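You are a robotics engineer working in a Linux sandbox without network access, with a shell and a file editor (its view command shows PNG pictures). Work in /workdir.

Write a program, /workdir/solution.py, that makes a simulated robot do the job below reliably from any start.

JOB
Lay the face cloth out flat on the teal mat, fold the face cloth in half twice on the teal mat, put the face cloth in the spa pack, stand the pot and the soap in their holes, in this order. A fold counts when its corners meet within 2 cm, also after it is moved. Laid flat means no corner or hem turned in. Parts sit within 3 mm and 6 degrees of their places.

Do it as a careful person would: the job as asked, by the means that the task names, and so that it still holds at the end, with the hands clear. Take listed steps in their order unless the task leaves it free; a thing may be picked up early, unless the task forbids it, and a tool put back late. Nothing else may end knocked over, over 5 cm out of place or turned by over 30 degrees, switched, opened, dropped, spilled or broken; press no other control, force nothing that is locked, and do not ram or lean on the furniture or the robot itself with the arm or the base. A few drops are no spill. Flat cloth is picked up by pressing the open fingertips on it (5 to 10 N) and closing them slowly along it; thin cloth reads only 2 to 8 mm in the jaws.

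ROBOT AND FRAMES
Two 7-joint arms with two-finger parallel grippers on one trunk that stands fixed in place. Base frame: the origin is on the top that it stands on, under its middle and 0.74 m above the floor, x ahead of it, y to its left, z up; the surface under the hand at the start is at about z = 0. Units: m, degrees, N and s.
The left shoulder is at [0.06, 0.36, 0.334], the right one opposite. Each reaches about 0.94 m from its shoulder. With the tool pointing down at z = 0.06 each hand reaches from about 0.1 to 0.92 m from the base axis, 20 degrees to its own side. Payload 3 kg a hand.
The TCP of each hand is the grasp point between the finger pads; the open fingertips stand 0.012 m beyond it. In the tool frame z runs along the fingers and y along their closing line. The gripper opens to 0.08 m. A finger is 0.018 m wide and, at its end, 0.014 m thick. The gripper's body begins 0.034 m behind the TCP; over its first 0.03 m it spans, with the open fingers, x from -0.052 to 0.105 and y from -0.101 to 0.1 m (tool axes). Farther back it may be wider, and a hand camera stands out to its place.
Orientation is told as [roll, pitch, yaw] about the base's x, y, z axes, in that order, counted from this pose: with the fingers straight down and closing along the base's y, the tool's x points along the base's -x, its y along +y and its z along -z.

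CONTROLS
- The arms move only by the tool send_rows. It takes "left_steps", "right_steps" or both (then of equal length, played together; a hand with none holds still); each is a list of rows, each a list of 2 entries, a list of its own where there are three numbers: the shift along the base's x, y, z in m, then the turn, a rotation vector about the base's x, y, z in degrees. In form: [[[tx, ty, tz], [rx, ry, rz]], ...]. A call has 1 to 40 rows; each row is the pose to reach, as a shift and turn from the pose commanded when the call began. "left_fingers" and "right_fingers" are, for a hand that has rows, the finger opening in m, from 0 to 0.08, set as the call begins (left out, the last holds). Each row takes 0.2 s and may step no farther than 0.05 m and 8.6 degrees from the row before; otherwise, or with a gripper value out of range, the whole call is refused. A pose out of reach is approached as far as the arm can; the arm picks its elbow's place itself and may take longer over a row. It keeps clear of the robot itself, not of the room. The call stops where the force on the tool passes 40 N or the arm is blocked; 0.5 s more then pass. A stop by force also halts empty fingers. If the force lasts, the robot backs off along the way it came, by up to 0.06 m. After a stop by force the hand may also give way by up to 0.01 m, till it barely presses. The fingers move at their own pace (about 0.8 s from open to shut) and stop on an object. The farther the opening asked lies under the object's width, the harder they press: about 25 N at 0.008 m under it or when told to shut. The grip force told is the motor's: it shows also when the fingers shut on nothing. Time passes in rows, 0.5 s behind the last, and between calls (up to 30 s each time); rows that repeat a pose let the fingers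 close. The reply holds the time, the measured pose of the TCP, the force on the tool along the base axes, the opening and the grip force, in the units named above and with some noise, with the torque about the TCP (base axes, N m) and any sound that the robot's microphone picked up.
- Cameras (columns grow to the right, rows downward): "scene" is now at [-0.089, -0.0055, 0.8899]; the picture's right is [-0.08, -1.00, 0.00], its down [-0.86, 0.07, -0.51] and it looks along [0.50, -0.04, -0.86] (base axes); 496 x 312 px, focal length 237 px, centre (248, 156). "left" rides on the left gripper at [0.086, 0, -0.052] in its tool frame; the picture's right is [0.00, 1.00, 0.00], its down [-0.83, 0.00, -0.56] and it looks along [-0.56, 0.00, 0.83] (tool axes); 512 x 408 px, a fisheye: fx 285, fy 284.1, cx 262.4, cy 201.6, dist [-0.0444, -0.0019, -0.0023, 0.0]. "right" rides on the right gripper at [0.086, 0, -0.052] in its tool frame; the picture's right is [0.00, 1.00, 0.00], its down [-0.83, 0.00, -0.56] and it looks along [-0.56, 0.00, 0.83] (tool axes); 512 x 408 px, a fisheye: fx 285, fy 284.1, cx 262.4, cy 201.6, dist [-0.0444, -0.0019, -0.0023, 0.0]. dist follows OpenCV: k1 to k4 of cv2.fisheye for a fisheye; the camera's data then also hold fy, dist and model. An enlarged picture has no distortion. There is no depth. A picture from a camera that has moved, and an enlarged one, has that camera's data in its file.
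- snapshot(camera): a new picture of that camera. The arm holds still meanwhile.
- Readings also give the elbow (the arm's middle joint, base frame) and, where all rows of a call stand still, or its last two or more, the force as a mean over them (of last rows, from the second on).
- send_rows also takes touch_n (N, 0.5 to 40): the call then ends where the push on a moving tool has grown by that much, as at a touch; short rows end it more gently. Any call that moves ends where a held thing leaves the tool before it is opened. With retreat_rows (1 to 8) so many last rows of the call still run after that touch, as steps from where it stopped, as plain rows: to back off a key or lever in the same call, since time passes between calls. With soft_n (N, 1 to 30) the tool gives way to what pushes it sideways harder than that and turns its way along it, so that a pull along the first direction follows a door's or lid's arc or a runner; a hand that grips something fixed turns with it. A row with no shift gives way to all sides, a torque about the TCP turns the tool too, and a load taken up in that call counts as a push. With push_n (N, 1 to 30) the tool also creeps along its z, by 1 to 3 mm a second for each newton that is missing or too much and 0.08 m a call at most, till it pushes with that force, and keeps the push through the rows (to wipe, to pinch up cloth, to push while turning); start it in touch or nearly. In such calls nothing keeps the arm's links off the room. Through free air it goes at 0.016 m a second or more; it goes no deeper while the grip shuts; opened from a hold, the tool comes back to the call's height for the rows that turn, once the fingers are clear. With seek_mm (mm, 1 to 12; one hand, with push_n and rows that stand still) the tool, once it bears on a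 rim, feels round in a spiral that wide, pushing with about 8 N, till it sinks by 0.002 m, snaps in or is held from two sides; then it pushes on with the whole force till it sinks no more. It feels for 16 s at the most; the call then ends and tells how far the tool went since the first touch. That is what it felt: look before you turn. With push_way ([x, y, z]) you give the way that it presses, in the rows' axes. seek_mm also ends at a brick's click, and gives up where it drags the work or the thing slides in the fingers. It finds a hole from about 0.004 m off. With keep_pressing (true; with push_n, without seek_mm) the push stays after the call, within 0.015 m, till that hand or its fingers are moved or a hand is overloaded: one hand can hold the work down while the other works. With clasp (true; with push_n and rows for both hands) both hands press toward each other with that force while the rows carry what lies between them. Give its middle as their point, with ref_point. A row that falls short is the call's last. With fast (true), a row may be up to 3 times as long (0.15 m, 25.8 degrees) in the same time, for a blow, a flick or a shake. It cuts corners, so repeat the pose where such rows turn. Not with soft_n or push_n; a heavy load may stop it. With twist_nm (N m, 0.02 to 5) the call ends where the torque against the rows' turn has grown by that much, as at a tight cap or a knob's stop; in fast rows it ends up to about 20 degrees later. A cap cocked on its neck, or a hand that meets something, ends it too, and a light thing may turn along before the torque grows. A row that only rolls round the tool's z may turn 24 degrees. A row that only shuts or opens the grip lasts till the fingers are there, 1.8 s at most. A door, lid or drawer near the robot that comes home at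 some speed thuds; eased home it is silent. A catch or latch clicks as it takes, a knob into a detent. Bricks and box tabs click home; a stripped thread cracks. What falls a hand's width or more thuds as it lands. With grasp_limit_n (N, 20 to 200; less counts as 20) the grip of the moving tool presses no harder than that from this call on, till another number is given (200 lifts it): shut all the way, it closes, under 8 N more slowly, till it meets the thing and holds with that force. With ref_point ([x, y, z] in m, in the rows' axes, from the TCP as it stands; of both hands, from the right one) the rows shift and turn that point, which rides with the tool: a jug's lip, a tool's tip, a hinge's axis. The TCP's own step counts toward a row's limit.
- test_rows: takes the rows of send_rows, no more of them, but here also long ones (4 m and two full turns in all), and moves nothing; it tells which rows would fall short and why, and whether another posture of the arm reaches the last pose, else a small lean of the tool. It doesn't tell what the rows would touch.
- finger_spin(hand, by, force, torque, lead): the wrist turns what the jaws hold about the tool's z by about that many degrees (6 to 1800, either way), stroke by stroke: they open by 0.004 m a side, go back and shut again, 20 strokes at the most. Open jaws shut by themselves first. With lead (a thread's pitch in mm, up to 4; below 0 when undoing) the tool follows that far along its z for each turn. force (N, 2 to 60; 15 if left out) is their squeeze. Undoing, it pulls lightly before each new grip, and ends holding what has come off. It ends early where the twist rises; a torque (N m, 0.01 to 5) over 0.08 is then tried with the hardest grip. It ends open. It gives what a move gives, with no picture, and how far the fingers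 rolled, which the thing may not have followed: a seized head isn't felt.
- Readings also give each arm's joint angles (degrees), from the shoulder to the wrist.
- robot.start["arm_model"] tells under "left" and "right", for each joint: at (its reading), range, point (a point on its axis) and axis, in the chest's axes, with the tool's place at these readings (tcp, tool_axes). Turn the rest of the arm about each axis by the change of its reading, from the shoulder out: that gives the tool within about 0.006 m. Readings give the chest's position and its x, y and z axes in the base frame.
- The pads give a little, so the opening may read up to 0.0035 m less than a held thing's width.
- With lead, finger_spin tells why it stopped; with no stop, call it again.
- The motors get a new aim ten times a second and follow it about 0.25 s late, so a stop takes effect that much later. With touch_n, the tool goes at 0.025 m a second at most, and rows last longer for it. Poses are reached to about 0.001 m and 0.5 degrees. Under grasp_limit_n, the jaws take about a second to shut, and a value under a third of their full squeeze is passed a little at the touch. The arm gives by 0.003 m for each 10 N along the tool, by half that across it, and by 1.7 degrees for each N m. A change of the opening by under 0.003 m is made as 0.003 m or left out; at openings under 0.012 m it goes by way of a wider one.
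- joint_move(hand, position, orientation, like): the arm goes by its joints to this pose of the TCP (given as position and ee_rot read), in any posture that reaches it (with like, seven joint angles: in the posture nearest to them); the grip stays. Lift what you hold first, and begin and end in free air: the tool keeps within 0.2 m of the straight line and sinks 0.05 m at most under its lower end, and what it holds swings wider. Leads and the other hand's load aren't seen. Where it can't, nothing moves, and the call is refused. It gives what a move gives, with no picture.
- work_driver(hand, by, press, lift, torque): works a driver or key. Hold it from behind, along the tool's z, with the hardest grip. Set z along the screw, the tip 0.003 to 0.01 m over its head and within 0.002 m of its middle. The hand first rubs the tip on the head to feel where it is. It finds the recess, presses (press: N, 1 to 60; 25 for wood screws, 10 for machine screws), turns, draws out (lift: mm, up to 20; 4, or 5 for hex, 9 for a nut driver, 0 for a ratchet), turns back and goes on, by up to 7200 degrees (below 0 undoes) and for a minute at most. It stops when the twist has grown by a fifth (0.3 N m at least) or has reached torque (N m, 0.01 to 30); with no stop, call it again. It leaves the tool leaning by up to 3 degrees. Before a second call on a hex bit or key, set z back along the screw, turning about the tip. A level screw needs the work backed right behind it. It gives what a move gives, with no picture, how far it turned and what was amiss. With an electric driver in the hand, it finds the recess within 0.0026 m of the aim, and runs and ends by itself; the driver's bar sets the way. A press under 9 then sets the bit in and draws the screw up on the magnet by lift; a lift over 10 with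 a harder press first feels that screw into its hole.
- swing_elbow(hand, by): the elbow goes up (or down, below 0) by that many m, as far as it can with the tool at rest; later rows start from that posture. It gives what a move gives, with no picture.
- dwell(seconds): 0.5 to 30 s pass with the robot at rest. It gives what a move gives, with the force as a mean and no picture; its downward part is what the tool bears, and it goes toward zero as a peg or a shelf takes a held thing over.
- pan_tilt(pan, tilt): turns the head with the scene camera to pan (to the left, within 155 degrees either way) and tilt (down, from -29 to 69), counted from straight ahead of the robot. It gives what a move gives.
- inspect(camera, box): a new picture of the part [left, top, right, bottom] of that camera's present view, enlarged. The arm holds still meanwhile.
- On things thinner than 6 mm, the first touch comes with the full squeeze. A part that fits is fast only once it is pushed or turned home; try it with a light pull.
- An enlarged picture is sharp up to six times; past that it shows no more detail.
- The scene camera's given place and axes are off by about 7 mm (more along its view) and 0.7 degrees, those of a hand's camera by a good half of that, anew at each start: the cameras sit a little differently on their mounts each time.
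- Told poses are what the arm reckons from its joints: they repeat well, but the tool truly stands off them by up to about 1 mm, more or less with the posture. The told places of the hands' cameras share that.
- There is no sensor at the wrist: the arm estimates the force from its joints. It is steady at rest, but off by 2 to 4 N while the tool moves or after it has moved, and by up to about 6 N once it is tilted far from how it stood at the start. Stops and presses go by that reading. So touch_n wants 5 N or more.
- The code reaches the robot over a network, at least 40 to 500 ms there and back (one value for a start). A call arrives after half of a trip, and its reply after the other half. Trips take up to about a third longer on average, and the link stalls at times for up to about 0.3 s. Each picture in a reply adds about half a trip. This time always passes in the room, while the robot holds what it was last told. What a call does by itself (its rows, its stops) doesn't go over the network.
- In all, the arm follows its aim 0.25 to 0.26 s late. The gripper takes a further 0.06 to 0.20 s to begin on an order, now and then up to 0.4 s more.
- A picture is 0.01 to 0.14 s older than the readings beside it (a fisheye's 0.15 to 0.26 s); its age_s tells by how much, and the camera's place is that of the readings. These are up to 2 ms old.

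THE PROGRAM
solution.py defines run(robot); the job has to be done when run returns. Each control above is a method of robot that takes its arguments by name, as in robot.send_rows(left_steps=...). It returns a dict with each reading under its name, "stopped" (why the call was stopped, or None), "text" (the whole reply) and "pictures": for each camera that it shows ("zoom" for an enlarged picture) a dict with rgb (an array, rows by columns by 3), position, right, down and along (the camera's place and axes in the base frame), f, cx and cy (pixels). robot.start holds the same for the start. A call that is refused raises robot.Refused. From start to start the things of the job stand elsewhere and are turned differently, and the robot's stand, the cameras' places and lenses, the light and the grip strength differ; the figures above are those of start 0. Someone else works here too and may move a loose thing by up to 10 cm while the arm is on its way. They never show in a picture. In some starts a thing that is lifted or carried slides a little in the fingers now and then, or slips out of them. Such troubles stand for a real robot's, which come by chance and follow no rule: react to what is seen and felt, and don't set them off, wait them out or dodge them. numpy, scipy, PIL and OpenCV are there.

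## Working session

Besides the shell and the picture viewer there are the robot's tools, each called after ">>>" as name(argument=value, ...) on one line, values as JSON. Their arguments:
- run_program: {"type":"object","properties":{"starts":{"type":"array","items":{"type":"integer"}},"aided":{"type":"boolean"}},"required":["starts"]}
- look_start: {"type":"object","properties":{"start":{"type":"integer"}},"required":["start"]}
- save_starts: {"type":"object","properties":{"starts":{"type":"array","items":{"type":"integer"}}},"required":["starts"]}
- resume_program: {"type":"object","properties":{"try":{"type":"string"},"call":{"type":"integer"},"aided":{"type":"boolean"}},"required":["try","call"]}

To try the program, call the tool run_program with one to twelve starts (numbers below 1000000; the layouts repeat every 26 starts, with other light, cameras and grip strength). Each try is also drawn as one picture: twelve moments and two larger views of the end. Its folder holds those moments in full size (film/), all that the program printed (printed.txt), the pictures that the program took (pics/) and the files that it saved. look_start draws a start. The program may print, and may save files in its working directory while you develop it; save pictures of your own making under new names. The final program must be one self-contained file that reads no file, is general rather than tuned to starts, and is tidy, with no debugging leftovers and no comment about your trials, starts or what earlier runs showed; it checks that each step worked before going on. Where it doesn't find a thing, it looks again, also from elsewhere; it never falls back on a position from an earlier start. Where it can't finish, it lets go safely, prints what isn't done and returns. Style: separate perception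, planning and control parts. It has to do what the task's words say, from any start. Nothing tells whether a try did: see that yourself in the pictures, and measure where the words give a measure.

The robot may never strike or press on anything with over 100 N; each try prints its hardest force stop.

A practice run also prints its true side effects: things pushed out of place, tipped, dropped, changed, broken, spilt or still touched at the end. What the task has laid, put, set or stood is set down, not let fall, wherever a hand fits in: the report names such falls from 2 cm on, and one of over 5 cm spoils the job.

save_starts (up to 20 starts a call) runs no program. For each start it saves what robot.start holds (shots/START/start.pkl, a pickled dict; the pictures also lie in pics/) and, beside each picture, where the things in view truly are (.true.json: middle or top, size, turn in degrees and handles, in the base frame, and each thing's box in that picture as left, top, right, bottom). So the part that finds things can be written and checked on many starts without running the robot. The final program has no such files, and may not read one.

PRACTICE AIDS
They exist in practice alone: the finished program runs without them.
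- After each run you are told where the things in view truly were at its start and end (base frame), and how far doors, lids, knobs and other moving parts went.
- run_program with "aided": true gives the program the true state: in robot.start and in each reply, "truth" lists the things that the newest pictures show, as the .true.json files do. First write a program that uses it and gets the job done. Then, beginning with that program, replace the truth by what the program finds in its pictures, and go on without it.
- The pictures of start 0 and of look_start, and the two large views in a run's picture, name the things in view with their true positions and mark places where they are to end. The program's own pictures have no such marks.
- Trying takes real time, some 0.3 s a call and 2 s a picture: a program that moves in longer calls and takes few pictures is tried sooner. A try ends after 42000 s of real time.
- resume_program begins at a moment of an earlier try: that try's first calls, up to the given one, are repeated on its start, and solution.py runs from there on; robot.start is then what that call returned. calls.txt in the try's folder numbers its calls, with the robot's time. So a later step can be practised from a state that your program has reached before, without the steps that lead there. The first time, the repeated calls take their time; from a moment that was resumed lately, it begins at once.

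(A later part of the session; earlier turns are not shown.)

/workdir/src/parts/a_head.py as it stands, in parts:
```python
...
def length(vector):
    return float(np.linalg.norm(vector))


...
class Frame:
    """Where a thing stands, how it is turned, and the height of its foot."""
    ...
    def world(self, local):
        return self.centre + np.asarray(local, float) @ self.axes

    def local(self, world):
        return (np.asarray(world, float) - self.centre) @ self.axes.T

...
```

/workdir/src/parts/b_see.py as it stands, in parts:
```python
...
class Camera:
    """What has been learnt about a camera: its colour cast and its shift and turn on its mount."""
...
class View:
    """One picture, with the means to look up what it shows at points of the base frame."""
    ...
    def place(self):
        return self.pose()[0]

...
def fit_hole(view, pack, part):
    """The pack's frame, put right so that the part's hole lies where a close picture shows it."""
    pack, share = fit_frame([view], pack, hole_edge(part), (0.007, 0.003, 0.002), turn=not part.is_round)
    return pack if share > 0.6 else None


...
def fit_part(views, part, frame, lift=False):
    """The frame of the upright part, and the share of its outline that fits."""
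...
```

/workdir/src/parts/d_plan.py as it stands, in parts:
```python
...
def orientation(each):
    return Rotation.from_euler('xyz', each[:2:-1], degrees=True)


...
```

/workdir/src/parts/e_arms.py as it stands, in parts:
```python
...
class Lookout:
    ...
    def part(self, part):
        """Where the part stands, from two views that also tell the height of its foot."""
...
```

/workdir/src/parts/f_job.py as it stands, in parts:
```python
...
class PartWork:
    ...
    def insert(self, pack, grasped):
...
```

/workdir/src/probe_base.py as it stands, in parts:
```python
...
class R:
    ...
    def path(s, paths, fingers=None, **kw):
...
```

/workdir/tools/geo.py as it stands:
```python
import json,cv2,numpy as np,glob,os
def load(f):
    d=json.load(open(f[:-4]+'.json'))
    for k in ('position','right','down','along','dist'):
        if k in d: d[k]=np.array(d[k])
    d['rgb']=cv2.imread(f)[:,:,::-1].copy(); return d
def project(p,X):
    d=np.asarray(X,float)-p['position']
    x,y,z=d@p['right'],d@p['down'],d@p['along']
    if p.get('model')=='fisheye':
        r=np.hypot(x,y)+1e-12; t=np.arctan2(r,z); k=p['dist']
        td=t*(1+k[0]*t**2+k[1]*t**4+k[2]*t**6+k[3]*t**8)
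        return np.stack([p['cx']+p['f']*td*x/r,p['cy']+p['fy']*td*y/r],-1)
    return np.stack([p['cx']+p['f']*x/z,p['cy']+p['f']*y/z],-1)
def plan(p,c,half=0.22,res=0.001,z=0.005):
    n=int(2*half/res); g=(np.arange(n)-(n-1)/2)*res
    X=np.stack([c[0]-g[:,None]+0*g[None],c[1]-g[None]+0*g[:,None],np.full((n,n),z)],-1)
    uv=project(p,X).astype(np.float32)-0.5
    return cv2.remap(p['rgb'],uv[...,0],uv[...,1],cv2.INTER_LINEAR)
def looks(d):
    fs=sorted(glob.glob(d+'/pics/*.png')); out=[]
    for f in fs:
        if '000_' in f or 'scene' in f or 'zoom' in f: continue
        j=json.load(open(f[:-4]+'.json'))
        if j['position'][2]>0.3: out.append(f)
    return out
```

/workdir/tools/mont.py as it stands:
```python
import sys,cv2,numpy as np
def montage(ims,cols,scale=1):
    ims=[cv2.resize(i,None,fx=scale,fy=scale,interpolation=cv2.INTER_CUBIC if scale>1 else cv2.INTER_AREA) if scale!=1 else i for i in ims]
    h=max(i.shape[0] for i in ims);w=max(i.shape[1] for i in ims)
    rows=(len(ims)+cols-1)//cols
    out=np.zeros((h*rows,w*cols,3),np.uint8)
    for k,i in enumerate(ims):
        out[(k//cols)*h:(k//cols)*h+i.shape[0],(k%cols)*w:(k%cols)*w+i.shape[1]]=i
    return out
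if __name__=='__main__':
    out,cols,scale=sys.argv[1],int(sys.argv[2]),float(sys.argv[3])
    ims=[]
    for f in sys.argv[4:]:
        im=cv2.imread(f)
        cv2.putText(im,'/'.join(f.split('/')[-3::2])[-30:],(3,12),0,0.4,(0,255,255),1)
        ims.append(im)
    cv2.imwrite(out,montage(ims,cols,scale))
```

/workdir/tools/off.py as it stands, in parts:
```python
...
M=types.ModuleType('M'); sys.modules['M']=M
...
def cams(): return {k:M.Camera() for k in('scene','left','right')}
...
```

```bash
cd /workdir; for s in 2 5 8 9 10; do echo "=== $s"; awk '/RES seated pot/{f=1} f' runs/021_start$s/log.txt | cut -c1-230 | head -52; done
```

```text
=== 2
 254  470.4 RES seated pot True TRUE [516, 340] 105.0 tilt 0 foot 0.008 [ 0.9 -0.3]
 256  474.0 pack [550.5, 451.8] 280.0 z0.0 TRUE [551, 451] -81.0 tilt 0 foot 0.0
 258  476.0 hole [549.4, 450.3] 279.6 z0.0  TRUE [551, 451] -81.0 tilt 0 foot 0.0
 262  480.5 soap [345.7, 320.9] -52.1 z5.9 TRUE [347, 320] -52.0 tilt 0 foot 0.0
 262  480.5 >> pick
 263  486.7    TXT send_rows left hand out of reach, approached as far as the arm can: row 16 (row 16: joint 4 at its end (1 is at the shoulder); short by 0.007 m and 6.0 degrees)
 263  486.7 SETBACK a pose is out of reach
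 265  489.6    TXT send_rows left hand out of reach, approached as far as the arm can: row 1 (row 1: joint 2, 4 at its end (1 is at the shoulder); short by 0.011 m and 0.0 degrees)
 265  489.6 SETBACK a pose is out of reach
 265  489.6 >> restore_tray
 266  490.6    TXT send_rows left hand out of reach, approached as far as the arm can: row 2 (row 2: the arm would meet the robot's body; short by 0.009 m and 3.0 degrees)
 266  490.6 SETBACK a pose is out of reach
 267  491.4    TXT send_rows left hand out of reach, approached as far as the arm can: row 1 (row 1: the arm would meet the robot's body; short by 0.018 m and 6.0 degrees)
 267  491.4 SETBACK a pose is out of reach
 267  491.4 END real 2950 s
=== 5
 183  318.6 RES seated pot True TRUE [506, 280] 87.0 tilt 0 foot 0.008 [ 0.1 -1.5]
 185  322.6 pack [573.5, 374.3] 261.5 z0.0 TRUE [573, 375] -98.0 tilt 0 foot 0.0
 187  324.9 hole [570.5, 373.8] 261.5 z0.0  TRUE [573, 375] -98.0 tilt 0 foot 0.0
 191  328.6 soap [337.1, 357.0] 14.0 z2.1 TRUE [338, 359] -166.0 tilt 0 foot 0.0
 191  328.6 >> pick
 195  336.4 SETBACK the soap has moved
 199  343.0 pack [573.1, 374.6] 261.7 z0.0 TRUE [573, 375] -98.0 tilt 0 foot 0.0
 201  345.4 hole [570.8, 374.2] 261.5 z0.0  TRUE [573, 375] -98.0 tilt 0 foot 0.0
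 207  350.3 soap [268.2, 327.7] 10.4 z-2.2 TRUE [269, 329] -169.0 tilt 0 foot 0.0
 207  350.3 >> pick
 210  355.7    TXT send_rows left hand out of reach, approached as far as the arm can: row 2 (row 2: joint 4 at its end (1 is at the shoulder); short by 0.007 m and 2.0 degrees)
 210  355.7 SETBACK a pose is out of reach
 212  358.0    TXT send_rows left hand out of reach, approached as far as the arm can: row 1 (row 1: joint 2, 4 at its end (1 is at the shoulder); short by 0.008 m and 0.0 degrees)
 212  358.0 SETBACK a pose is out of reach
 212  358.0 >> restore_tray
 213  359.0    TXT send_rows left hand out of reach, approached as far as the arm can: row 2 (row 2: the arm would meet the robot's body; short by 0.01 m and 2.0 degrees)
 213  359.0 SETBACK a pose is out of reach
 213  359.0 END real 2588 s
=== 8
 142  245.5 RES seated pot True TRUE [620, 446] 55.0 tilt 0 foot 0.008 [-0.4  0.2]
 144  249.3 pack [563.1, 345.3] 87.8 z0.0 TRUE [565, 345] 88.0 tilt 0 foot 0.0
 146  251.4 hole [565.4, 345.8] 87.6 z0.0  TRUE [565, 345] 88.0 tilt 0 foot 0.0
 150  255.5 soap [384.5, 366.3] 36.2 z2.0 TRUE [386, 364] -144.0 tilt 0 foot 0.0
 150  255.5 >> pick
 155  262.5 felt False 26.9
 157  264.9 held [-1.   2.7] tcp [386.4, 367.6, 26.9, -54.0] TRUE [388, 366] -144.0 tilt 0 foot 0.0
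 157  264.9 >> insert
 159  268.4 held [-1.9  2.5] tcp [535.1, 449.5, 73.7, -2.6] TRUE [537, 449] -93.0 tilt 0 foot 0.047
 161  270.9 felt True 48.1
 162  273.6    TXT send_rows the left tool went since the first touch: [-0.0015, 0.0004, -0.0054]
 162  273.6    TXT send_rows stopped in row 3 (left hand): it sank and bears again, or is held from two sides; the commanded pose is now the measured one
 163  274.6 felt True 41.1
 165  276.9 >> is_seated
 169  281.8 felt True 55.2
 170  282.8 RES seated soap False TRUE [537, 449] -92.0 tilt 10 foot 0.008 [-0.4 -3.4]
 170  282.8 SETBACK the soap does not sit in its hole
 172  284.6 pack [564.3, 344.0] 87.6 z0.0 TRUE [566, 345] 88.0 tilt 0 foot 0.0
 174  286.7 hole [560.8, 347.9] 87.0 z0.0  TRUE [566, 345] 88.0 tilt 0 foot 0.0
 178  290.0 soap [533.4, 450.0] 85.5 z20.2 TRUE [537, 449] -92.0 tilt 10 foot 0.008
 178  290.0 >> pick
 183  295.9 felt False 47.1
 185  298.3 held [-8.7  2.5] tcp [535.6, 452.1, 47.1, -2.5] TRUE [537, 452] -92.0 tilt 10 foot 0.008
 185  298.3 >> insert
 187  299.4 held None tcp [530.4, 453.2, 73.3, -3.1] TRUE [532, 453] -93.0 tilt 9 foot 0.034
 189  301.8 felt True 58.1
 190  304.9    TXT send_rows the left tool went since the first touch: [0.0022, 0.0003, -0.0057]
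 190  304.9    TXT send_rows stopped in row 3 (left hand): it sank and bears again, or is held from two sides; the commanded pose is now the measured one
 191  305.9 felt True 46.5
 193  308.2 >> is_seated
 197  313.0 felt True 56.4
 198  314.2 RES seated soap False TRUE [531, 452] -93.0 tilt 10 foot 0.008 [0.4 1.6]
 198  314.2 SETBACK the soap does not sit in its hole
 200  316.1 pack [562.6, 348.4] 88.0 z0.0 TRUE [565, 347] 88.0 tilt 0 foot 0.0
 202  318.9 hole [565.4, 349.8] 87.2 z0.0  TRUE [565, 347] 88.0 tilt 0 foot 0.0
 206  323.0 soap [530.8, 449.1] 88.9 z6.1 TRUE [531, 452] -93.0 tilt 10 foot 0.008
 206  323.0 >> pick
 210  327.0 SETBACK the soap has moved
 212  329.6 >> restore_tray
 213  331.1 END real 2255 s
=== 9
 138  233.9 RES seated pot True TRUE [622, 446] 93.0 tilt 0 foot 0.008 [ 0.1 -0.9]
 140  237.6 pack [574.4, 338.6] 93.0 z0.0 TRUE [575, 340] 93.0 tilt 0 foot 0.0
 142  239.9 hole [575.3, 339.7] 93.0 z0.0  TRUE [575, 340] 93.0 tilt 0 foot 0.0
 146  244.2 soap [329.2, 391.4] -48.2 z-0.3 TRUE [331, 392] -48.0 tilt 0 foot 0.0
 146  244.2 >> pick
 151  253.3 felt False 27.4
 153  255.3 held [-0.2  1.2] tcp [328.5, 390.5, 27.3, 41.5] TRUE [331, 393] -48.0 tilt 0 foot 0.0
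 153  255.3 >> insert
 155  258.5 held [-0.6  0.7] tcp [534.6, 441.0, 73.3, 3.0] TRUE [537, 441] -87.0 tilt 0 foot 0.045
 157  261.2 felt True 49.2
 158  265.4    TXT send_rows the left tool went since the first touch: [-0.0018, 0.0008, -0.0073]
 158  265.4    TXT send_rows stopped in row 3 (left hand): it sank and bears again, or is held from two sides; the commanded pose is now the measured one
 159  266.5 felt True 41.4
 161  269.8 >> is_seated
 165  274.7 felt True 55.4
 166  275.8 RES seated soap False TRUE [537, 441] -87.0 tilt 9 foot 0.008 [-1.3 -1.3]
 166  275.8 SETBACK the soap does not sit in its hole
 168  277.7 pack [576.9, 338.9] 92.9 z0.0 TRUE [578, 341] 93.0 tilt 0 foot 0.0
 170  280.0 hole [573.0, 340.1] 93.1 z0.0  TRUE [578, 341] 93.0 tilt 0 foot 0.0
 174  283.0 soap [535.4, 441.2] -87.4 z12.1 TRUE [537, 441] -87.0 tilt 0 foot 0.008
 174  283.0 >> pick
 179  288.4 felt True 47.5
 179  288.4 SETBACK the fingers do not fit round the soap
 183  292.9 pack [576.7, 341.1] 92.9 z0.0 TRUE [577, 342] 93.0 tilt 0 foot 0.0
 185  295.2 hole [581.5, 341.8] 92.9 z0.0  TRUE [577, 342] 93.0 tilt 0 foot 0.0
 189  298.0 soap [534.1, 442.8] -87.5 z12.4 TRUE [537, 443] -87.0 tilt 0 foot 0.008
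 189  298.0 >> pick
 194  304.0 felt True 47.7
 194  304.0 SETBACK the fingers do not fit round the soap
 196  306.4 >> restore_tray
 199  311.3 tray [356.4, -304.2] 100.5 z0.0 False TRUE [354, -307] 100.0 tilt 0 foot 0.0
 206  331.3 tray [342.8, -246.0] 100.5 z0.0 False TRUE [341, -248] 100.0 tilt 0 foot 0.0
 207  335.5 END real 2308 s
=== 10
 164  275.0 RES seated pot True TRUE [622, 446] 30.0 tilt 0 foot 0.008 [ 0.6 -1.3]
 166  278.8 pack [564.8, 343.0] 86.0 z0.0 TRUE [562, 346] 86.0 tilt 0 foot 0.0
 168  280.8 hole [563.5, 345.4] 85.6 z0.0  TRUE [562, 346] 86.0 tilt 0 foot 0.0
 172  284.1 soap [354.6, 360.0] -22.1 z10.4 TRUE [355, 358] -21.0 tilt 0 foot 0.0
 172  284.1 >> pick
 173  288.2    TXT send_rows stopped in row 15 (left hand): the arm was blocked (arm near the robot's body); the commanded pose is now the measured one
 173  288.2 SETBACK stopped in row 15 (left hand): the arm was blocked (arm near the robot's body); the commanded pose is now the measured one
 177  293.7 pack [566.0, 342.7] 85.9 z0.0 TRUE [562, 346] 86.0 tilt 0 foot 0.0
 179  295.8 hole [564.3, 344.9] 85.6 z0.0  TRUE [562, 346] 86.0 tilt 0 foot 0.0
 185  300.8 soap [355.9, 359.4] -22.2 z-1.1 TRUE [355, 358] -21.0 tilt 0 foot 0.0
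 185  300.8 >> pick
 190  308.7 felt False 27.8
 192  311.6 held [2.7 0.2] tcp [356.8, 357.9, 27.4, -111.8] TRUE [357, 359] -22.0 tilt 0 foot 0.0
 192  311.6 >> insert
 194  316.6 held [-0.5  0.7] tcp [536.1, 450.0, 73.6, -4.8] TRUE [535, 450] 85.0 tilt 0 foot 0.046
 196  319.1 felt True 48.1
 197  323.6    TXT send_rows the left tool went since the first touch: [-0.0022, 0.0008, -0.0052]
 197  323.6    TXT send_rows stopped in row 3 (left hand): it sank and bears again, or is held from two sides; the commanded pose is now the measured one
 198  324.5 felt True 42.2
 200  326.9 >> is_seated
 204  331.7 felt True 55.7
 205  332.8 RES seated soap False TRUE [538, 451] 85.0 tilt 10 foot 0.008 [-0.4 -1.7]
 205  332.8 SETBACK the soap does not sit in its hole
 207  334.6 pack [566.6, 342.6] 85.6 z0.0 TRUE [565, 346] 86.0 tilt 0 foot 0.0
 209  336.7 hole [567.9, 345.3] 83.3 z0.0  TRUE [565, 346] 86.0 tilt 0 foot 0.0
 213  339.1 soap [535.8, 451.9] 84.9 z13.1 TRUE [538, 451] 85.0 tilt 10 foot 0.008
 213  339.1 >> pick
 218  344.3 felt True 47.1
 218  344.3 SETBACK the fingers do not fit round the soap
 220  346.6 >> restore_tray
 223  351.3 tray [314.4, -328.0] 54.0 z0.0 False TRUE [315, -330] 55.0 tilt 0 foot 0.0
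 230  371.2 tray [336.6, -286.4] 54.0 z0.0 False TRUE [337, -288] 54.0 tilt 0 foot 0.0
 231  374.5 END real 2492 s
```

```bash
cd /workdir; cat >> tools/off.py <<'E'
import pickle
class Run:
    """A try made with the development wrapper."""
    def __init__(s,d):
        s.d=d if d.startswith('/') else '/workdir/runs/'+d; s.start=int(s.d.split('start')[-1]); R=pickle.load(open(s.d+'/rec.pkl','rb')); s.rec=R['rec']; s.notes=R.get('notes')
        s.cams={k:M.Camera(c,m) for k,(c,m) in R['cams'].items()}; s.log=open(s.d+'/log.txt').read().split('\n')
    def file(s,r): return '%s/pics/%03d_%s.png'%(s.d,r['n'],'zoom' if r['control']=='inspect' else r['camera'])
    def view(s,r): return M.View(load(s.file(r)),s.cams[r['camera']],None if r['pose'] is None else M.orientation(r['pose']))
    def at(s,n): return next(r for r in s.rec if r['n']==n)
    def lines(s,pat):
        import re; return [(int(l[:4]),l) for l in s.log if re.search(pat,l) and l[:4].strip().isdigit()]
def tru(r,name,key='centre'): return next((t for t in r['truth'] if t['name']==name and key in t),None)
def runs(*ns): return [Run(d) for n in ns for d in sorted(glob.glob('/workdir/runs/%03d_start*'%n),key=lambda d:int(d.split('start')[-1])) if os.path.exists(d+'/rec.pkl')]
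E
cat > /tmp/t.py <<'E'
import sys; sys.path.insert(0,'/workdir/tools')
from off import *
for R in runs(21):
    out=[]
    for i,r in enumerate(R.rec):
        if r['camera']!='left' or r['control']!='snapshot': continue
        p=r['pose']
        if not(abs(p[2]-0.10)<0.002 and p[4]>20): continue
        v=R.view(r); tool=M.Frame(np.zeros(2),p[3]); P=tru(r,'spa pack')
        for part,nm in((M.POT,'night cream pot'),(M.SOAP,'boxed soap')):
            t=tru(r,nm)
            if t and M.length(v.place[:2]-t['centre'][:2])<0.015 and t['foot_top_z'][0]==0:
                f,sh=M.fit_part([v],part,M.Frame(np.array(t['centre'][:2]),t['yaw'])); out.append('%s %s %.2f y%d'%(part.name,np.round(tool.local(f.centre-t['centre'][:2])*1000,1),sh,p[3]))
            if P and r['tag']!='is_seated' or P and i>0 and 0:
                pk=M.Frame(np.array(P['centre'][:2]),P['yaw']); h=pk.world(part.hole)
                if M.length(v.place[:2]-h)<0.015 and not(t and M.length(h-t['centre'][:2])<0.03):
                    f=M.fit_hole(v,pk,part); out.append('H%s %s'%(part.name,f and np.round(tool.local(f.world(part.hole)-h)*1000,1)))
            elif P:
                pk=M.Frame(np.array(P['centre'][:2]),P['yaw']); h=pk.world(part.hole)
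                if M.length(v.place[:2]-h)<0.015 and not(t and M.length(h-t['centre'][:2])<0.03):
                    f=M.fit_hole(v,pk,part); out.append('H%s %s'%(part.name,f and np.round(tool.local(f.world(part.hole)-h)*1000,1)))
    print(R.start,'age',v.picture.get('age_s'),'mount',np.round(R.cams['left'].mount*1000,1),' | '.join(out))
E
python3 /tmp/t.py; python3 - <<'E'
import pickle
S=pickle.load(open('/workdir/shots/0/start.pkl','rb'))
import pprint; pprint.pprint(S['arm_model']['left'],width=200)
E
```

```text
{'at': [12.29, 0.51, 4.62, 131.39, -0.05, 48.11, 16.96],
 'axis': [[0.0, 0.0, -1.0], [0.2128, 0.9771, 0.0], [-0.0087, 0.0019, -1.0], [0.2909, 0.9568, -0.0007], [-0.712, 0.217, 0.6679], [0.2915, 0.9566, 0.0], [0.0001, 0.0, 1.0]],
 'point': [[0.06, 0.36, 0.0], [0.06, 0.36, 0.0], [0.0628, 0.3594, 0.316], [0.1417, 0.3354, 0.3153], [0.4678, 0.2361, 0.1202], [0.4678, 0.2361, 0.1202], [0.552, 0.2105, 0.0132]],
 'range': [[-164.0, 164.0], [-99.0, 99.0], [-164.0, 164.0], [6.0, 174.0], [-164.0, 164.0], [-33.0, 179.0], [-209.0, 119.0]],
 'slides': [False, False, False, False, False, False, False],
 'tcp': [0.552, 0.2105, -0.0868],
 'tool_axes': [[-1.0, -0.0002, 0.0001], [-0.0002, 1.0, 0.0], [-0.0001, 0.0, -1.0]]}Traceback (most recent call last):
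  File "/tmp/t.py", line 9, in <module>
    v=R.view(r); tool=M.Frame(np.zeros(2),p[3]); P=tru(r,'spa pack')
  File "/workdir/tools/off.py", line 31, in view
    def view(s,r): return M.View(load(s.file(r)),s.cams[r['camera']],None if r['pose'] is None else M.orientation(r['pose']))
                                 ~~~~^^^^^^^^^^^
  File "/workdir/tools/geo.py", line 3, in load
    d=json.load(open(f[:-4]+'.json'))
                ~~~~^^^^^^^^^^^^^^^^
FileNotFoundError: [Errno 2] No such file or directory: '/workdir/runs/021_start0/pics/081_left.json'
```

```bash
cd /workdir; ls; ls src src/parts tools; wc -l src/parts/*; cat tools/build.sh; cat src/parts/a_head.py src/parts/b_see.py
```

```text
__pycache__
pics
runs
shots
solution.py
src
start0
tools
view
src:
common.py
first.py
p1.py
p10.py
p11.py
p2.py
p3.py
p4.py
p5.py
p6.py
p7.py
p8.py
p9.py
parts
probe_base.py
x21.py

src/parts:
a_head.py
b_see.py
c_cloth.py
d_plan.py
e_arms.py
f_job.py
z_dev.py

tools:
build.sh
dry.py
geo.py
last.sh
mont.py
off.py
oldset.py
plans.py
res.sh
  140 src/parts/a_head.py
  316 src/parts/b_see.py
  145 src/parts/c_cloth.py
  242 src/parts/d_plan.py
  261 src/parts/e_arms.py
  325 src/parts/f_job.py
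   96 src/parts/z_dev.py
 1525 total
#!/bin/bash
# build.sh [extra files]: solution.py = parts a..y + extras
cd /workdir; cat src/parts/[a-y]_*.py "$@" > solution.py; python3 -m py_compile solution.py && wc -l solution.py
"""Lay the face cloth flat, fold it twice, put it in the spa pack, then stand the pot and the soap in it."""
import itertools
from dataclasses import dataclass, field, replace
from functools import cached_property

import cv2
import numpy as np
from scipy.ndimage import gaussian_filter1d, map_coordinates, maximum_filter1d
from scipy.optimize import least_squares
from scipy.spatial.transform import Rotation

# Sizes of the things, in metres. The first of two lengths runs along the thing's heading.
MAT = 0.39
CLOTH = 0.30
LAYER = 0.006
TRAY, TRAY_RIM = (0.19, 0.21), 0.04
PACK, PACK_RIM = (0.286, 0.212), 0.035
BAY = (-0.038, 0.0)
INSERT_TOP, HOLE_FLOOR = 0.022, 0.008
LID = 0.009

HANDS = ('left', 'right')
SHOULDER = {'left': np.array([0.06, 0.36]), 'right': np.array([0.06, -0.36])}
WORKSPACE = ((0.12, 0.74), (-0.62, 0.72))


class Setback(Exception):
    """A step did not come off."""


# ======================================================================================
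# Plane geometry
# ======================================================================================

def unit(degrees):
    return np.array([np.cos(np.radians(degrees)), np.sin(np.radians(degrees))])


def heading(vector):
    return float(np.degrees(np.arctan2(vector[1], vector[0])))


def length(vector):
    return float(np.linalg.norm(vector))


def direction(vector):
    return np.asarray(vector, float) / max(length(vector), 1e-9)


def left_of(vector):
    return np.array([-vector[1], vector[0]])


def nearest_turn(angle, target, period=360):
    """The angle, changed by whole periods to lie nearest to the target."""
    return target + (angle - target + period / 2) % period - period / 2


def raised(points, z):
    points = np.asarray(points, float)
    return np.concatenate([points, np.broadcast_to(z, points.shape[:-1])[..., None]], -1)


@dataclass(frozen=True)
class Frame:
    """Where a thing stands, how it is turned, and the height of its foot."""
    centre: np.ndarray
    yaw: float = 0.0
    z: float = 0.0

    @property
    def axes(self):
        return np.array([unit(self.yaw), unit(self.yaw + 90)])

    def world(self, local):
        return self.centre + np.asarray(local, float) @ self.axes

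    def local(self, world):
        return (np.asarray(world, float) - self.centre) @ self.axes.T

    def covers(self, point, size):
        return bool((np.abs(self.local(point)) < np.asarray(size) / 2).all())


def box_corners(size):
    return np.array([(1, 1), (-1, 1), (-1, -1), (1, -1)]) * np.asarray(size) / 2


def box_outline(size, at=(0, 0), margin=0.003, step=0.003):
    """Points along the sides of a rectangle, and their outward normals."""
    points, normals = [], []
    corners = box_corners(size) + at
    for a, b in zip(corners, np.roll(corners, -1, 0)):
        along = np.arange(margin, length(b - a) - margin + 1e-9, step)
        points += [a + direction(b - a) * s for s in along]
        normals += [-left_of(direction(b - a))] * len(along)
    return np.array(points), np.array(normals)


def round_outline(diameter, at=(0, 0)):
    normals = np.array([unit(angle) for angle in range(0, 360, 6)])
    return normals * diameter / 2 + at, normals


def enclosing_box(points):
    """The smallest rectangle round the points, as a frame along its longer side, and its size."""
    centre, size, angle = cv2.minAreaRect(np.asarray(points, np.float32) * 1000)
    if size[0] < size[1]:
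        size, angle = size[::-1], angle + 90
    return Frame(np.array(centre) / 1000, angle), np.array(size) / 1000


@dataclass(frozen=True)
class Part:
    """A thing that is to stand in a hole of the pack. The jaw line, from the pack's heading, has room there."""
    name: str
    colour: str
    size: tuple
    height: float
    hole: tuple
    hole_size: tuple
    jaw_line: float

    @property
    def is_round(self):
        return self.size[0] == self.size[1]

    def outline(self):
        return round_outline(self.size[0]) if self.is_round else box_outline(self.size, step=0.002)

    def hole_outline(self):
        if self.is_round:
            return round_outline(self.hole_size[0], self.hole)
        return box_outline(self.hole_size, self.hole, step=0.002)


POT = Part('pot', 'blue', (0.035, 0.035), 0.032, (0.1033, -0.0516), (0.039, 0.039), 90)
SOAP = Part('soap', 'yellow', (0.033, 0.085), 0.027, (0.1033, 0.036), (0.037, 0.089), 0)


# ======================================================================================
# Perception
# ======================================================================================

@dataclass
class Camera:
    """What has been learnt about a camera: its colour cast and its shift and turn on its mount."""
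    cast: np.ndarray = None
    mount: np.ndarray = field(default_factory=lambda: np.zeros(6))


class Grid:
    """A level raster over the table; columns run along x and rows along y."""

    def __init__(self, xs, ys, cell):
        self.cell = cell
        self.xy = np.stack(np.meshgrid(np.arange(*xs, cell), np.arange(*ys, cell)), -1)

    @classmethod
    def around(cls, centre, half, cell):
        return cls(centre[0] + np.array([-half, half]), centre[1] + np.array([-half, half]), cell)

    def world(self, pixels):
        return self.xy[0, 0] + np.asarray(pixels, float) * self.cell

    def blobs(self, mask, least_area):
        """The outlines (counter-clockwise) and areas of the mask's patches, the largest first."""
        contours = cv2.findContours(mask.astype(np.uint8), cv2.RETR_EXTERNAL, cv2.CHAIN_APPROX_NONE)[0]
        found = [(self.world(c[::-1, 0]), cv2.contourArea(c) * self.cell ** 2) for c in contours]
        return sorted((blob for blob in found if blob[1] >= least_area), key=lambda blob: -blob[1])


TABLE = Grid(*WORKSPACE, 0.002)


class View:
    """One picture, with the means to look up what it shows at points of the base frame."""

    def __init__(self, picture, camera, wrist=None):
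        self.picture, self.camera, self.wrist = picture, camera, wrist
        self.rgb = np.asarray(picture['rgb'], np.float32)
        if camera.cast is None:
            camera.cast = self.colour_cast()

    def pose(self, mount=None):
        """The camera's place and its axes (as rows), put right for how it sits on its mount."""
        mount = self.camera.mount if mount is None else mount
        place = np.array(self.picture['position'], float)
        axes = np.array([self.picture[name] for name in ('right', 'down', 'along')], float)
        if self.wrist is None:
            return place, axes
        return place + self.wrist.apply(mount[:3]), Rotation.from_rotvec(self.wrist.apply(mount[3:])).apply(axes)

    @property
    def place(self):
        return self.pose()[0]

    def project(self, points):
        place, axes = self.pose()
        x, y, z = np.moveaxis((points - place) @ axes.T, -1, 0)
        lens = self.picture
        if lens.get('model') == 'fisheye':
            radius = np.hypot(x, y) + 1e-12
            angle = np.arctan2(radius, z)
            scale = angle * (1 + sum(k * angle ** (2 * i + 2) for i, k in enumerate(lens['dist']))) / radius
        else:
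            scale = 1 / np.maximum(z, 1e-6)
        return np.stack([lens['cx'] + lens['f'] * x * scale, lens['cy'] + lens.get('fy', lens['f']) * y * scale], -1)

    def sees(self, points):
        """Which points lie in the picture and clear of the hand's own fingers."""
        pixels = self.project(points)
        seen = ((pixels > 2) & (pixels < np.array(self.rgb.shape[1::-1]) - 2)).all(-1)
        if self.wrist is not None:
            rays = (points - self.place) @ self.wrist.as_matrix()
            seen &= rays[..., 0] < -1.15 * rays[..., 2]
            if self.picture.get('model') == 'fisheye':
                seen &= np.linalg.norm(pixels - (self.picture['cx'], self.picture['cy']), axis=-1) < 270
        return seen

    def sample(self, image, points):
        pixels = self.project(points) - 0.5
        return map_coordinates(image, [pixels[..., 1], pixels[..., 0]], order=1, mode='nearest')

    @cached_property
    def logs(self):
        return np.log(cv2.GaussianBlur(self.rgb, (0, 0), 0.7) + 8)

    def colour_cast(self):
        """The tint of the grey table top."""
        points = raised(TABLE.xy[::4, ::4].reshape(-1, 2), 0)
        points = points[self.sees(points)]
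        logs = np.stack([self.sample(self.logs[..., i], points) for i in range(3)], -1)
        tints = (logs[:, [0, 2]] - logs[:, [1]])[(logs[:, 1] > np.log(70)) & (logs.max(1) < np.log(255))]
        cast = np.zeros(2)
        for radius in (0.2, 0.12, 0.06):
            near = tints[np.linalg.norm(tints - cast, axis=1) < radius]
            cast = np.median(near, 0) if len(near) else cast
        return cast

    @cached_property
    def light(self):
        return self.logs.mean(-1)

    @cached_property
    def red(self):
        return self.logs[..., 0] - self.logs[..., 1] - self.camera.cast[0]

    @cached_property
    def blue(self):
        return self.logs[..., 2] - self.logs[..., 1] - self.camera.cast[1]

    def shows(self, colour, points):
        """Which points show the given colour."""
        red, blue = self.sample(self.red, points), self.sample(self.blue, points)
        tests = {
            'pink': lambda: (red > 0.14) & (blue > -0.12),
            'teal': lambda: (red < -0.16) & (blue > -0.08),
            'green': lambda: (red < -0.04) & (blue < -0.13),
            'yellow': lambda: (red > 0.05) & (blue < -0.4),
            'blue': lambda: (blue > 0.15) & (blue + red > 0.05),
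            'grey': lambda: np.hypot(red, blue) < 0.1,
        }
        return tests[colour]()

    def mask(self, colour, grid, z):
        points = raised(grid.xy, z)
        return self.shows(colour, points) & self.sees(points)

    def steps(self, image, points, normals, reach):
        """How far along each level normal the image falls off most steeply, and by how much."""
        offsets = np.linspace(-reach, reach, 41)
        profiles = self.sample(image, points[:, None] + offsets[None, :, None] * raised(normals, 0)[:, None])
        pixel = np.median(np.linalg.norm(points - self.place, axis=1)) / self.picture['f']
        spread = max(0.8 * pixel / (offsets[1] - offsets[0]), 1.0)
        fall = -gaussian_filter1d(profiles, spread, axis=1, order=1, mode='nearest')
        rows, best = np.arange(len(points)), fall[:, 1:-1].argmax(1) + 1
        before, peak, after = fall[rows, best - 1], fall[rows, best], fall[rows, best + 1]
        fraction = np.clip(0.5 * (before - after) / np.minimum(before - 2 * peak + after, -1e-9), -1, 1)
        strength = np.where((peak >= before) & (peak >= after), peak * spread * 2.5, 0)
        return offsets[best] + fraction * (offsets[1] - offsets[0]), strength


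def tidy(mask, opening=3, closing=3):
    mask = cv2.morphologyEx(mask.astype(np.uint8), cv2.MORPH_OPEN, np.ones((opening, opening), np.uint8))
    return cv2.morphologyEx(mask, cv2.MORPH_CLOSE, np.ones((closing, closing), np.uint8))


# ---- the mat, and the hand cameras by it ----

def find_mat(view):
    for outline, area in TABLE.blobs(tidy(view.mask('teal', TABLE, 0), 5), 0.5 * MAT ** 2):
        frame, size = enclosing_box(outline)
        if np.abs(size - MAT).max() < 0.04:
            return Frame(frame.centre, nearest_turn(frame.yaw, 0, 90))
    return None


def mat_edge_rays(view, mat, reach):
    """Rays to the mat's edge in the camera's axes, and the edge's normals in the mat's axes."""
    local, normals = box_outline((MAT, MAT), margin=0.012, step=0.006)
    points, outward = raised(mat.world(local), 0), normals @ mat.axes
    offsets, strength = view.steps(-view.logs[..., 0], points, outward, reach)
    points = points + raised(outward * offsets[:, None], 0)
    aside = raised(outward * 0.005, 0)
    good = (strength > 0.15) & view.sees(points + aside) & view.shows('teal', points - aside)
    good &= view.shows('grey', points + aside)
    place, axes = view.pose()
    return (points[good] - place) @ axes.T, normals[good]


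def calibrate(views, mat):
    """Fit the mat's place and the cameras' seats to the mat's edges; the cameras are updated."""
    cameras = list({id(view.camera): view.camera for view in views}.values())
    slots = [3 + 6 * [id(camera) for camera in cameras].index(id(view.camera)) for view in views]
    doubt = np.tile([0.004] * 3 + [0.007] * 3, len(cameras))
    state = np.concatenate([mat.centre, [np.radians(mat.yaw)], *[camera.mount for camera in cameras]])
    for reach in (0.02, 0.006, 0.003):
        edges = [mat_edge_rays(view, mat, reach) for view in views]

        def misfit(state):
            frame, misses = Frame(state[:2], np.degrees(state[2])), []
            for view, slot, (rays, normals) in zip(views, slots, edges):
                place, axes = view.pose(state[slot:slot + 6])
                rays = rays @ axes
                hits = place[:2] - rays[:, :2] * place[2] / rays[:, 2:]
                misses.append(((frame.local(hits) * normals).sum(1) - MAT / 2) / 0.0006)
            return np.concatenate(misses + [state[3:] / doubt])

        state = least_squares(misfit, state, loss='soft_l1' if reach > 0.01 else 'cauchy', x_scale=0.005).x
        mat = Frame(state[:2], np.degrees(state[2]))
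        for view, slot in zip(views, slots):
            view.camera.mount = state[slot:slot + 6]
    misses = misfit(state)[:-len(doubt)]
    return mat if np.sum(np.abs(misses) < 2) > 40 * len(views) else None


# ---- rigid things ----

@dataclass
class Edge:
    """The outline of a block or a hole between two heights; its image is high inside and low outside."""
    outline: tuple
    low: float
    high: float
    image: callable
    hollow: bool = False

    def trace(self, view, frame, reach):
        """The outline's points that the view shows: where they belong, their normals, and the rays' ends."""
        local, normals = self.outline
        points, outward = frame.world(local), normals @ frame.axes
        wall_shows = (((view.place[:2] - points) * outward).sum(1) > 0) != self.hollow
        points = raised(points, frame.z + np.where(wall_shows, self.low, self.high))
        offsets, strength = view.steps(self.image(view), points, outward, reach)
        found = strength > max(0.08, 0.3 * np.percentile(strength, 75))
        ends = points[found] + raised(outward * offsets[:, None], 0)[found]
        towards = view.place - ends
        return local[found], normals[found], ends[:, :2], towards[:, :2] / towards[:, 2:]


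def fit_frame(views, frame, edge, reaches, turn=True, lift=False):
    """Move the frame till the edge matches the pictures; gives it and the share of the edge that fits."""
    for reach in reaches:
        local, normals, ends, slopes = map(np.concatenate, zip(*[edge.trace(view, frame, reach) for view in views]))
        if len(local) < 12:
            return frame, 0.0

        def moved(change):
            return Frame(frame.centre + change[:2], frame.yaw + turn * change[2] * 1000, frame.z + lift * change[3])

        def misfit(change):
            seen = moved(change).local(ends + slopes * lift * change[3])
            return np.append(((seen - local) * normals).sum(1) - change[4], change[2:] * (0.01, 0.05, 1 + 3 * lift))

        fit = least_squares(misfit, np.zeros(5), loss='cauchy', f_scale=reach / 5, x_scale=0.001)
        frame = moved(fit.x)
    return frame, float(np.sum(np.abs(fit.fun[:-3]) < 0.0012) / (len(views) * len(edge.outline[0])))


def match_rim(grid, image, size, yaws):
    """The frame in which a rectangle's outline covers the highest mean of the image, and that mean."""
    half = int(length(size) / 2 / grid.cell) + 2
    image = np.pad(image.astype(np.float32), half)
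    outline = box_outline(size, margin=0.012, step=grid.cell)[0]
    best = (None, -np.inf)
    for yaw in yaws:
        stencil = np.zeros((2 * half + 1,) * 2, np.float32)
        columns, rows = np.rint(Frame(np.zeros(2), yaw).world(outline) / grid.cell + half).astype(int).T
        stencil[rows, columns] = 1
        _, score, _, spot = cv2.minMaxLoc(cv2.matchTemplate(image, stencil / stencil.sum(), cv2.TM_CCORR))
        if score > best[1]:
            best = (Frame(grid.world(spot), float(yaw)), score)
    return best


def find_tray(view, near):
    """The tray by its bright rim, headed to the left."""
    grid = Grid.around(near, 0.24, 0.002)
    points = raised(grid.xy, TRAY_RIM - 0.001)
    light = cv2.GaussianBlur(view.sample(view.light, points), (0, 0), 0.8)
    ridge = np.minimum(cv2.morphologyEx(light, cv2.MORPH_TOPHAT, np.ones((7, 7), np.uint8)), 0.2) * view.sees(points)
    frame, score = match_rim(grid, ridge, np.array(TRAY) - 0.004, np.arange(0, 180, 1.5))
    return frame if score > 0.07 else None


def find_pack(view):
    """The pack by its green walls, headed towards its end with the holes."""
    green = view.mask('green', TABLE, PACK_RIM - 0.004).astype(np.float32)
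    frame, score = match_rim(TABLE, cv2.GaussianBlur(green, (0, 0), 1.5), np.array(PACK) - 0.005, range(0, 180, 3))
    if score < 0.3:
        return None
    end = np.array([(x, y) for x in (0.075, 0.128) for y in np.linspace(-0.08, 0.08, 17)])
    teal = [view.shows('teal', raised(frame.world(end * sign), INSERT_TOP)).mean() for sign in (1, -1)]
    return Frame(frame.centre, frame.yaw + 180 * (teal[1] > teal[0])) if max(teal) > 0.25 else None


def hole_edge(part):
    return Edge(part.hole_outline(), HOLE_FLOOR, INSERT_TOP, lambda view: view.light, hollow=True)


def fit_pack(view, pack):
    """The pack's frame from a picture taken above it."""
    rim = Edge(box_outline(PACK, margin=0.01), 0, PACK_RIM, lambda view: -view.blue)
    pack, share = fit_frame([view], pack, rim, (0.012, 0.005, 0.003))
    return pack if share > 0.4 else None


def fit_hole(view, pack, part):
    """The pack's frame, put right so that the part's hole lies where a close picture shows it."""
    pack, share = fit_frame([view], pack, hole_edge(part), (0.007, 0.003, 0.002), turn=not part.is_round)
    return pack if share > 0.6 else None


def spot_part(view, part, z):
    """The part's rough frame, from the patches of its colour taken to lie at that height."""
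    mask = view.mask(part.colour, TABLE, z)
    spread = cv2.dilate(mask.astype(np.uint8), np.ones((int(0.7 * max(part.size) / TABLE.cell),) * 2, np.uint8))
    count, labels = cv2.connectedComponents(spread)
    patches = sorted((TABLE.xy[mask & (labels == label)] for label in range(1, count)), key=len, reverse=True)
    for patch in patches:
        frame, size = enclosing_box(patch)
        if len(patch) * TABLE.cell ** 2 > 0.15 * np.prod(part.size) and size[0] < max(part.size) + 0.05:
            return Frame(frame.centre, frame.yaw - 90, z - part.height)
    return None


def fit_part(views, part, frame, lift=False):
    """The frame of the upright part, and the share of its outline that fits."""
    if part.is_round:
        edge = Edge(part.outline(), part.height - LID, part.height, lambda view: view.blue - 0.5 * view.light)
    else:
        edge = Edge(part.outline(), 0, part.height, lambda view: -view.blue)
    return fit_frame(views, frame, edge, (0.009, 0.005, 0.003, 0.002), not part.is_round, lift)
```

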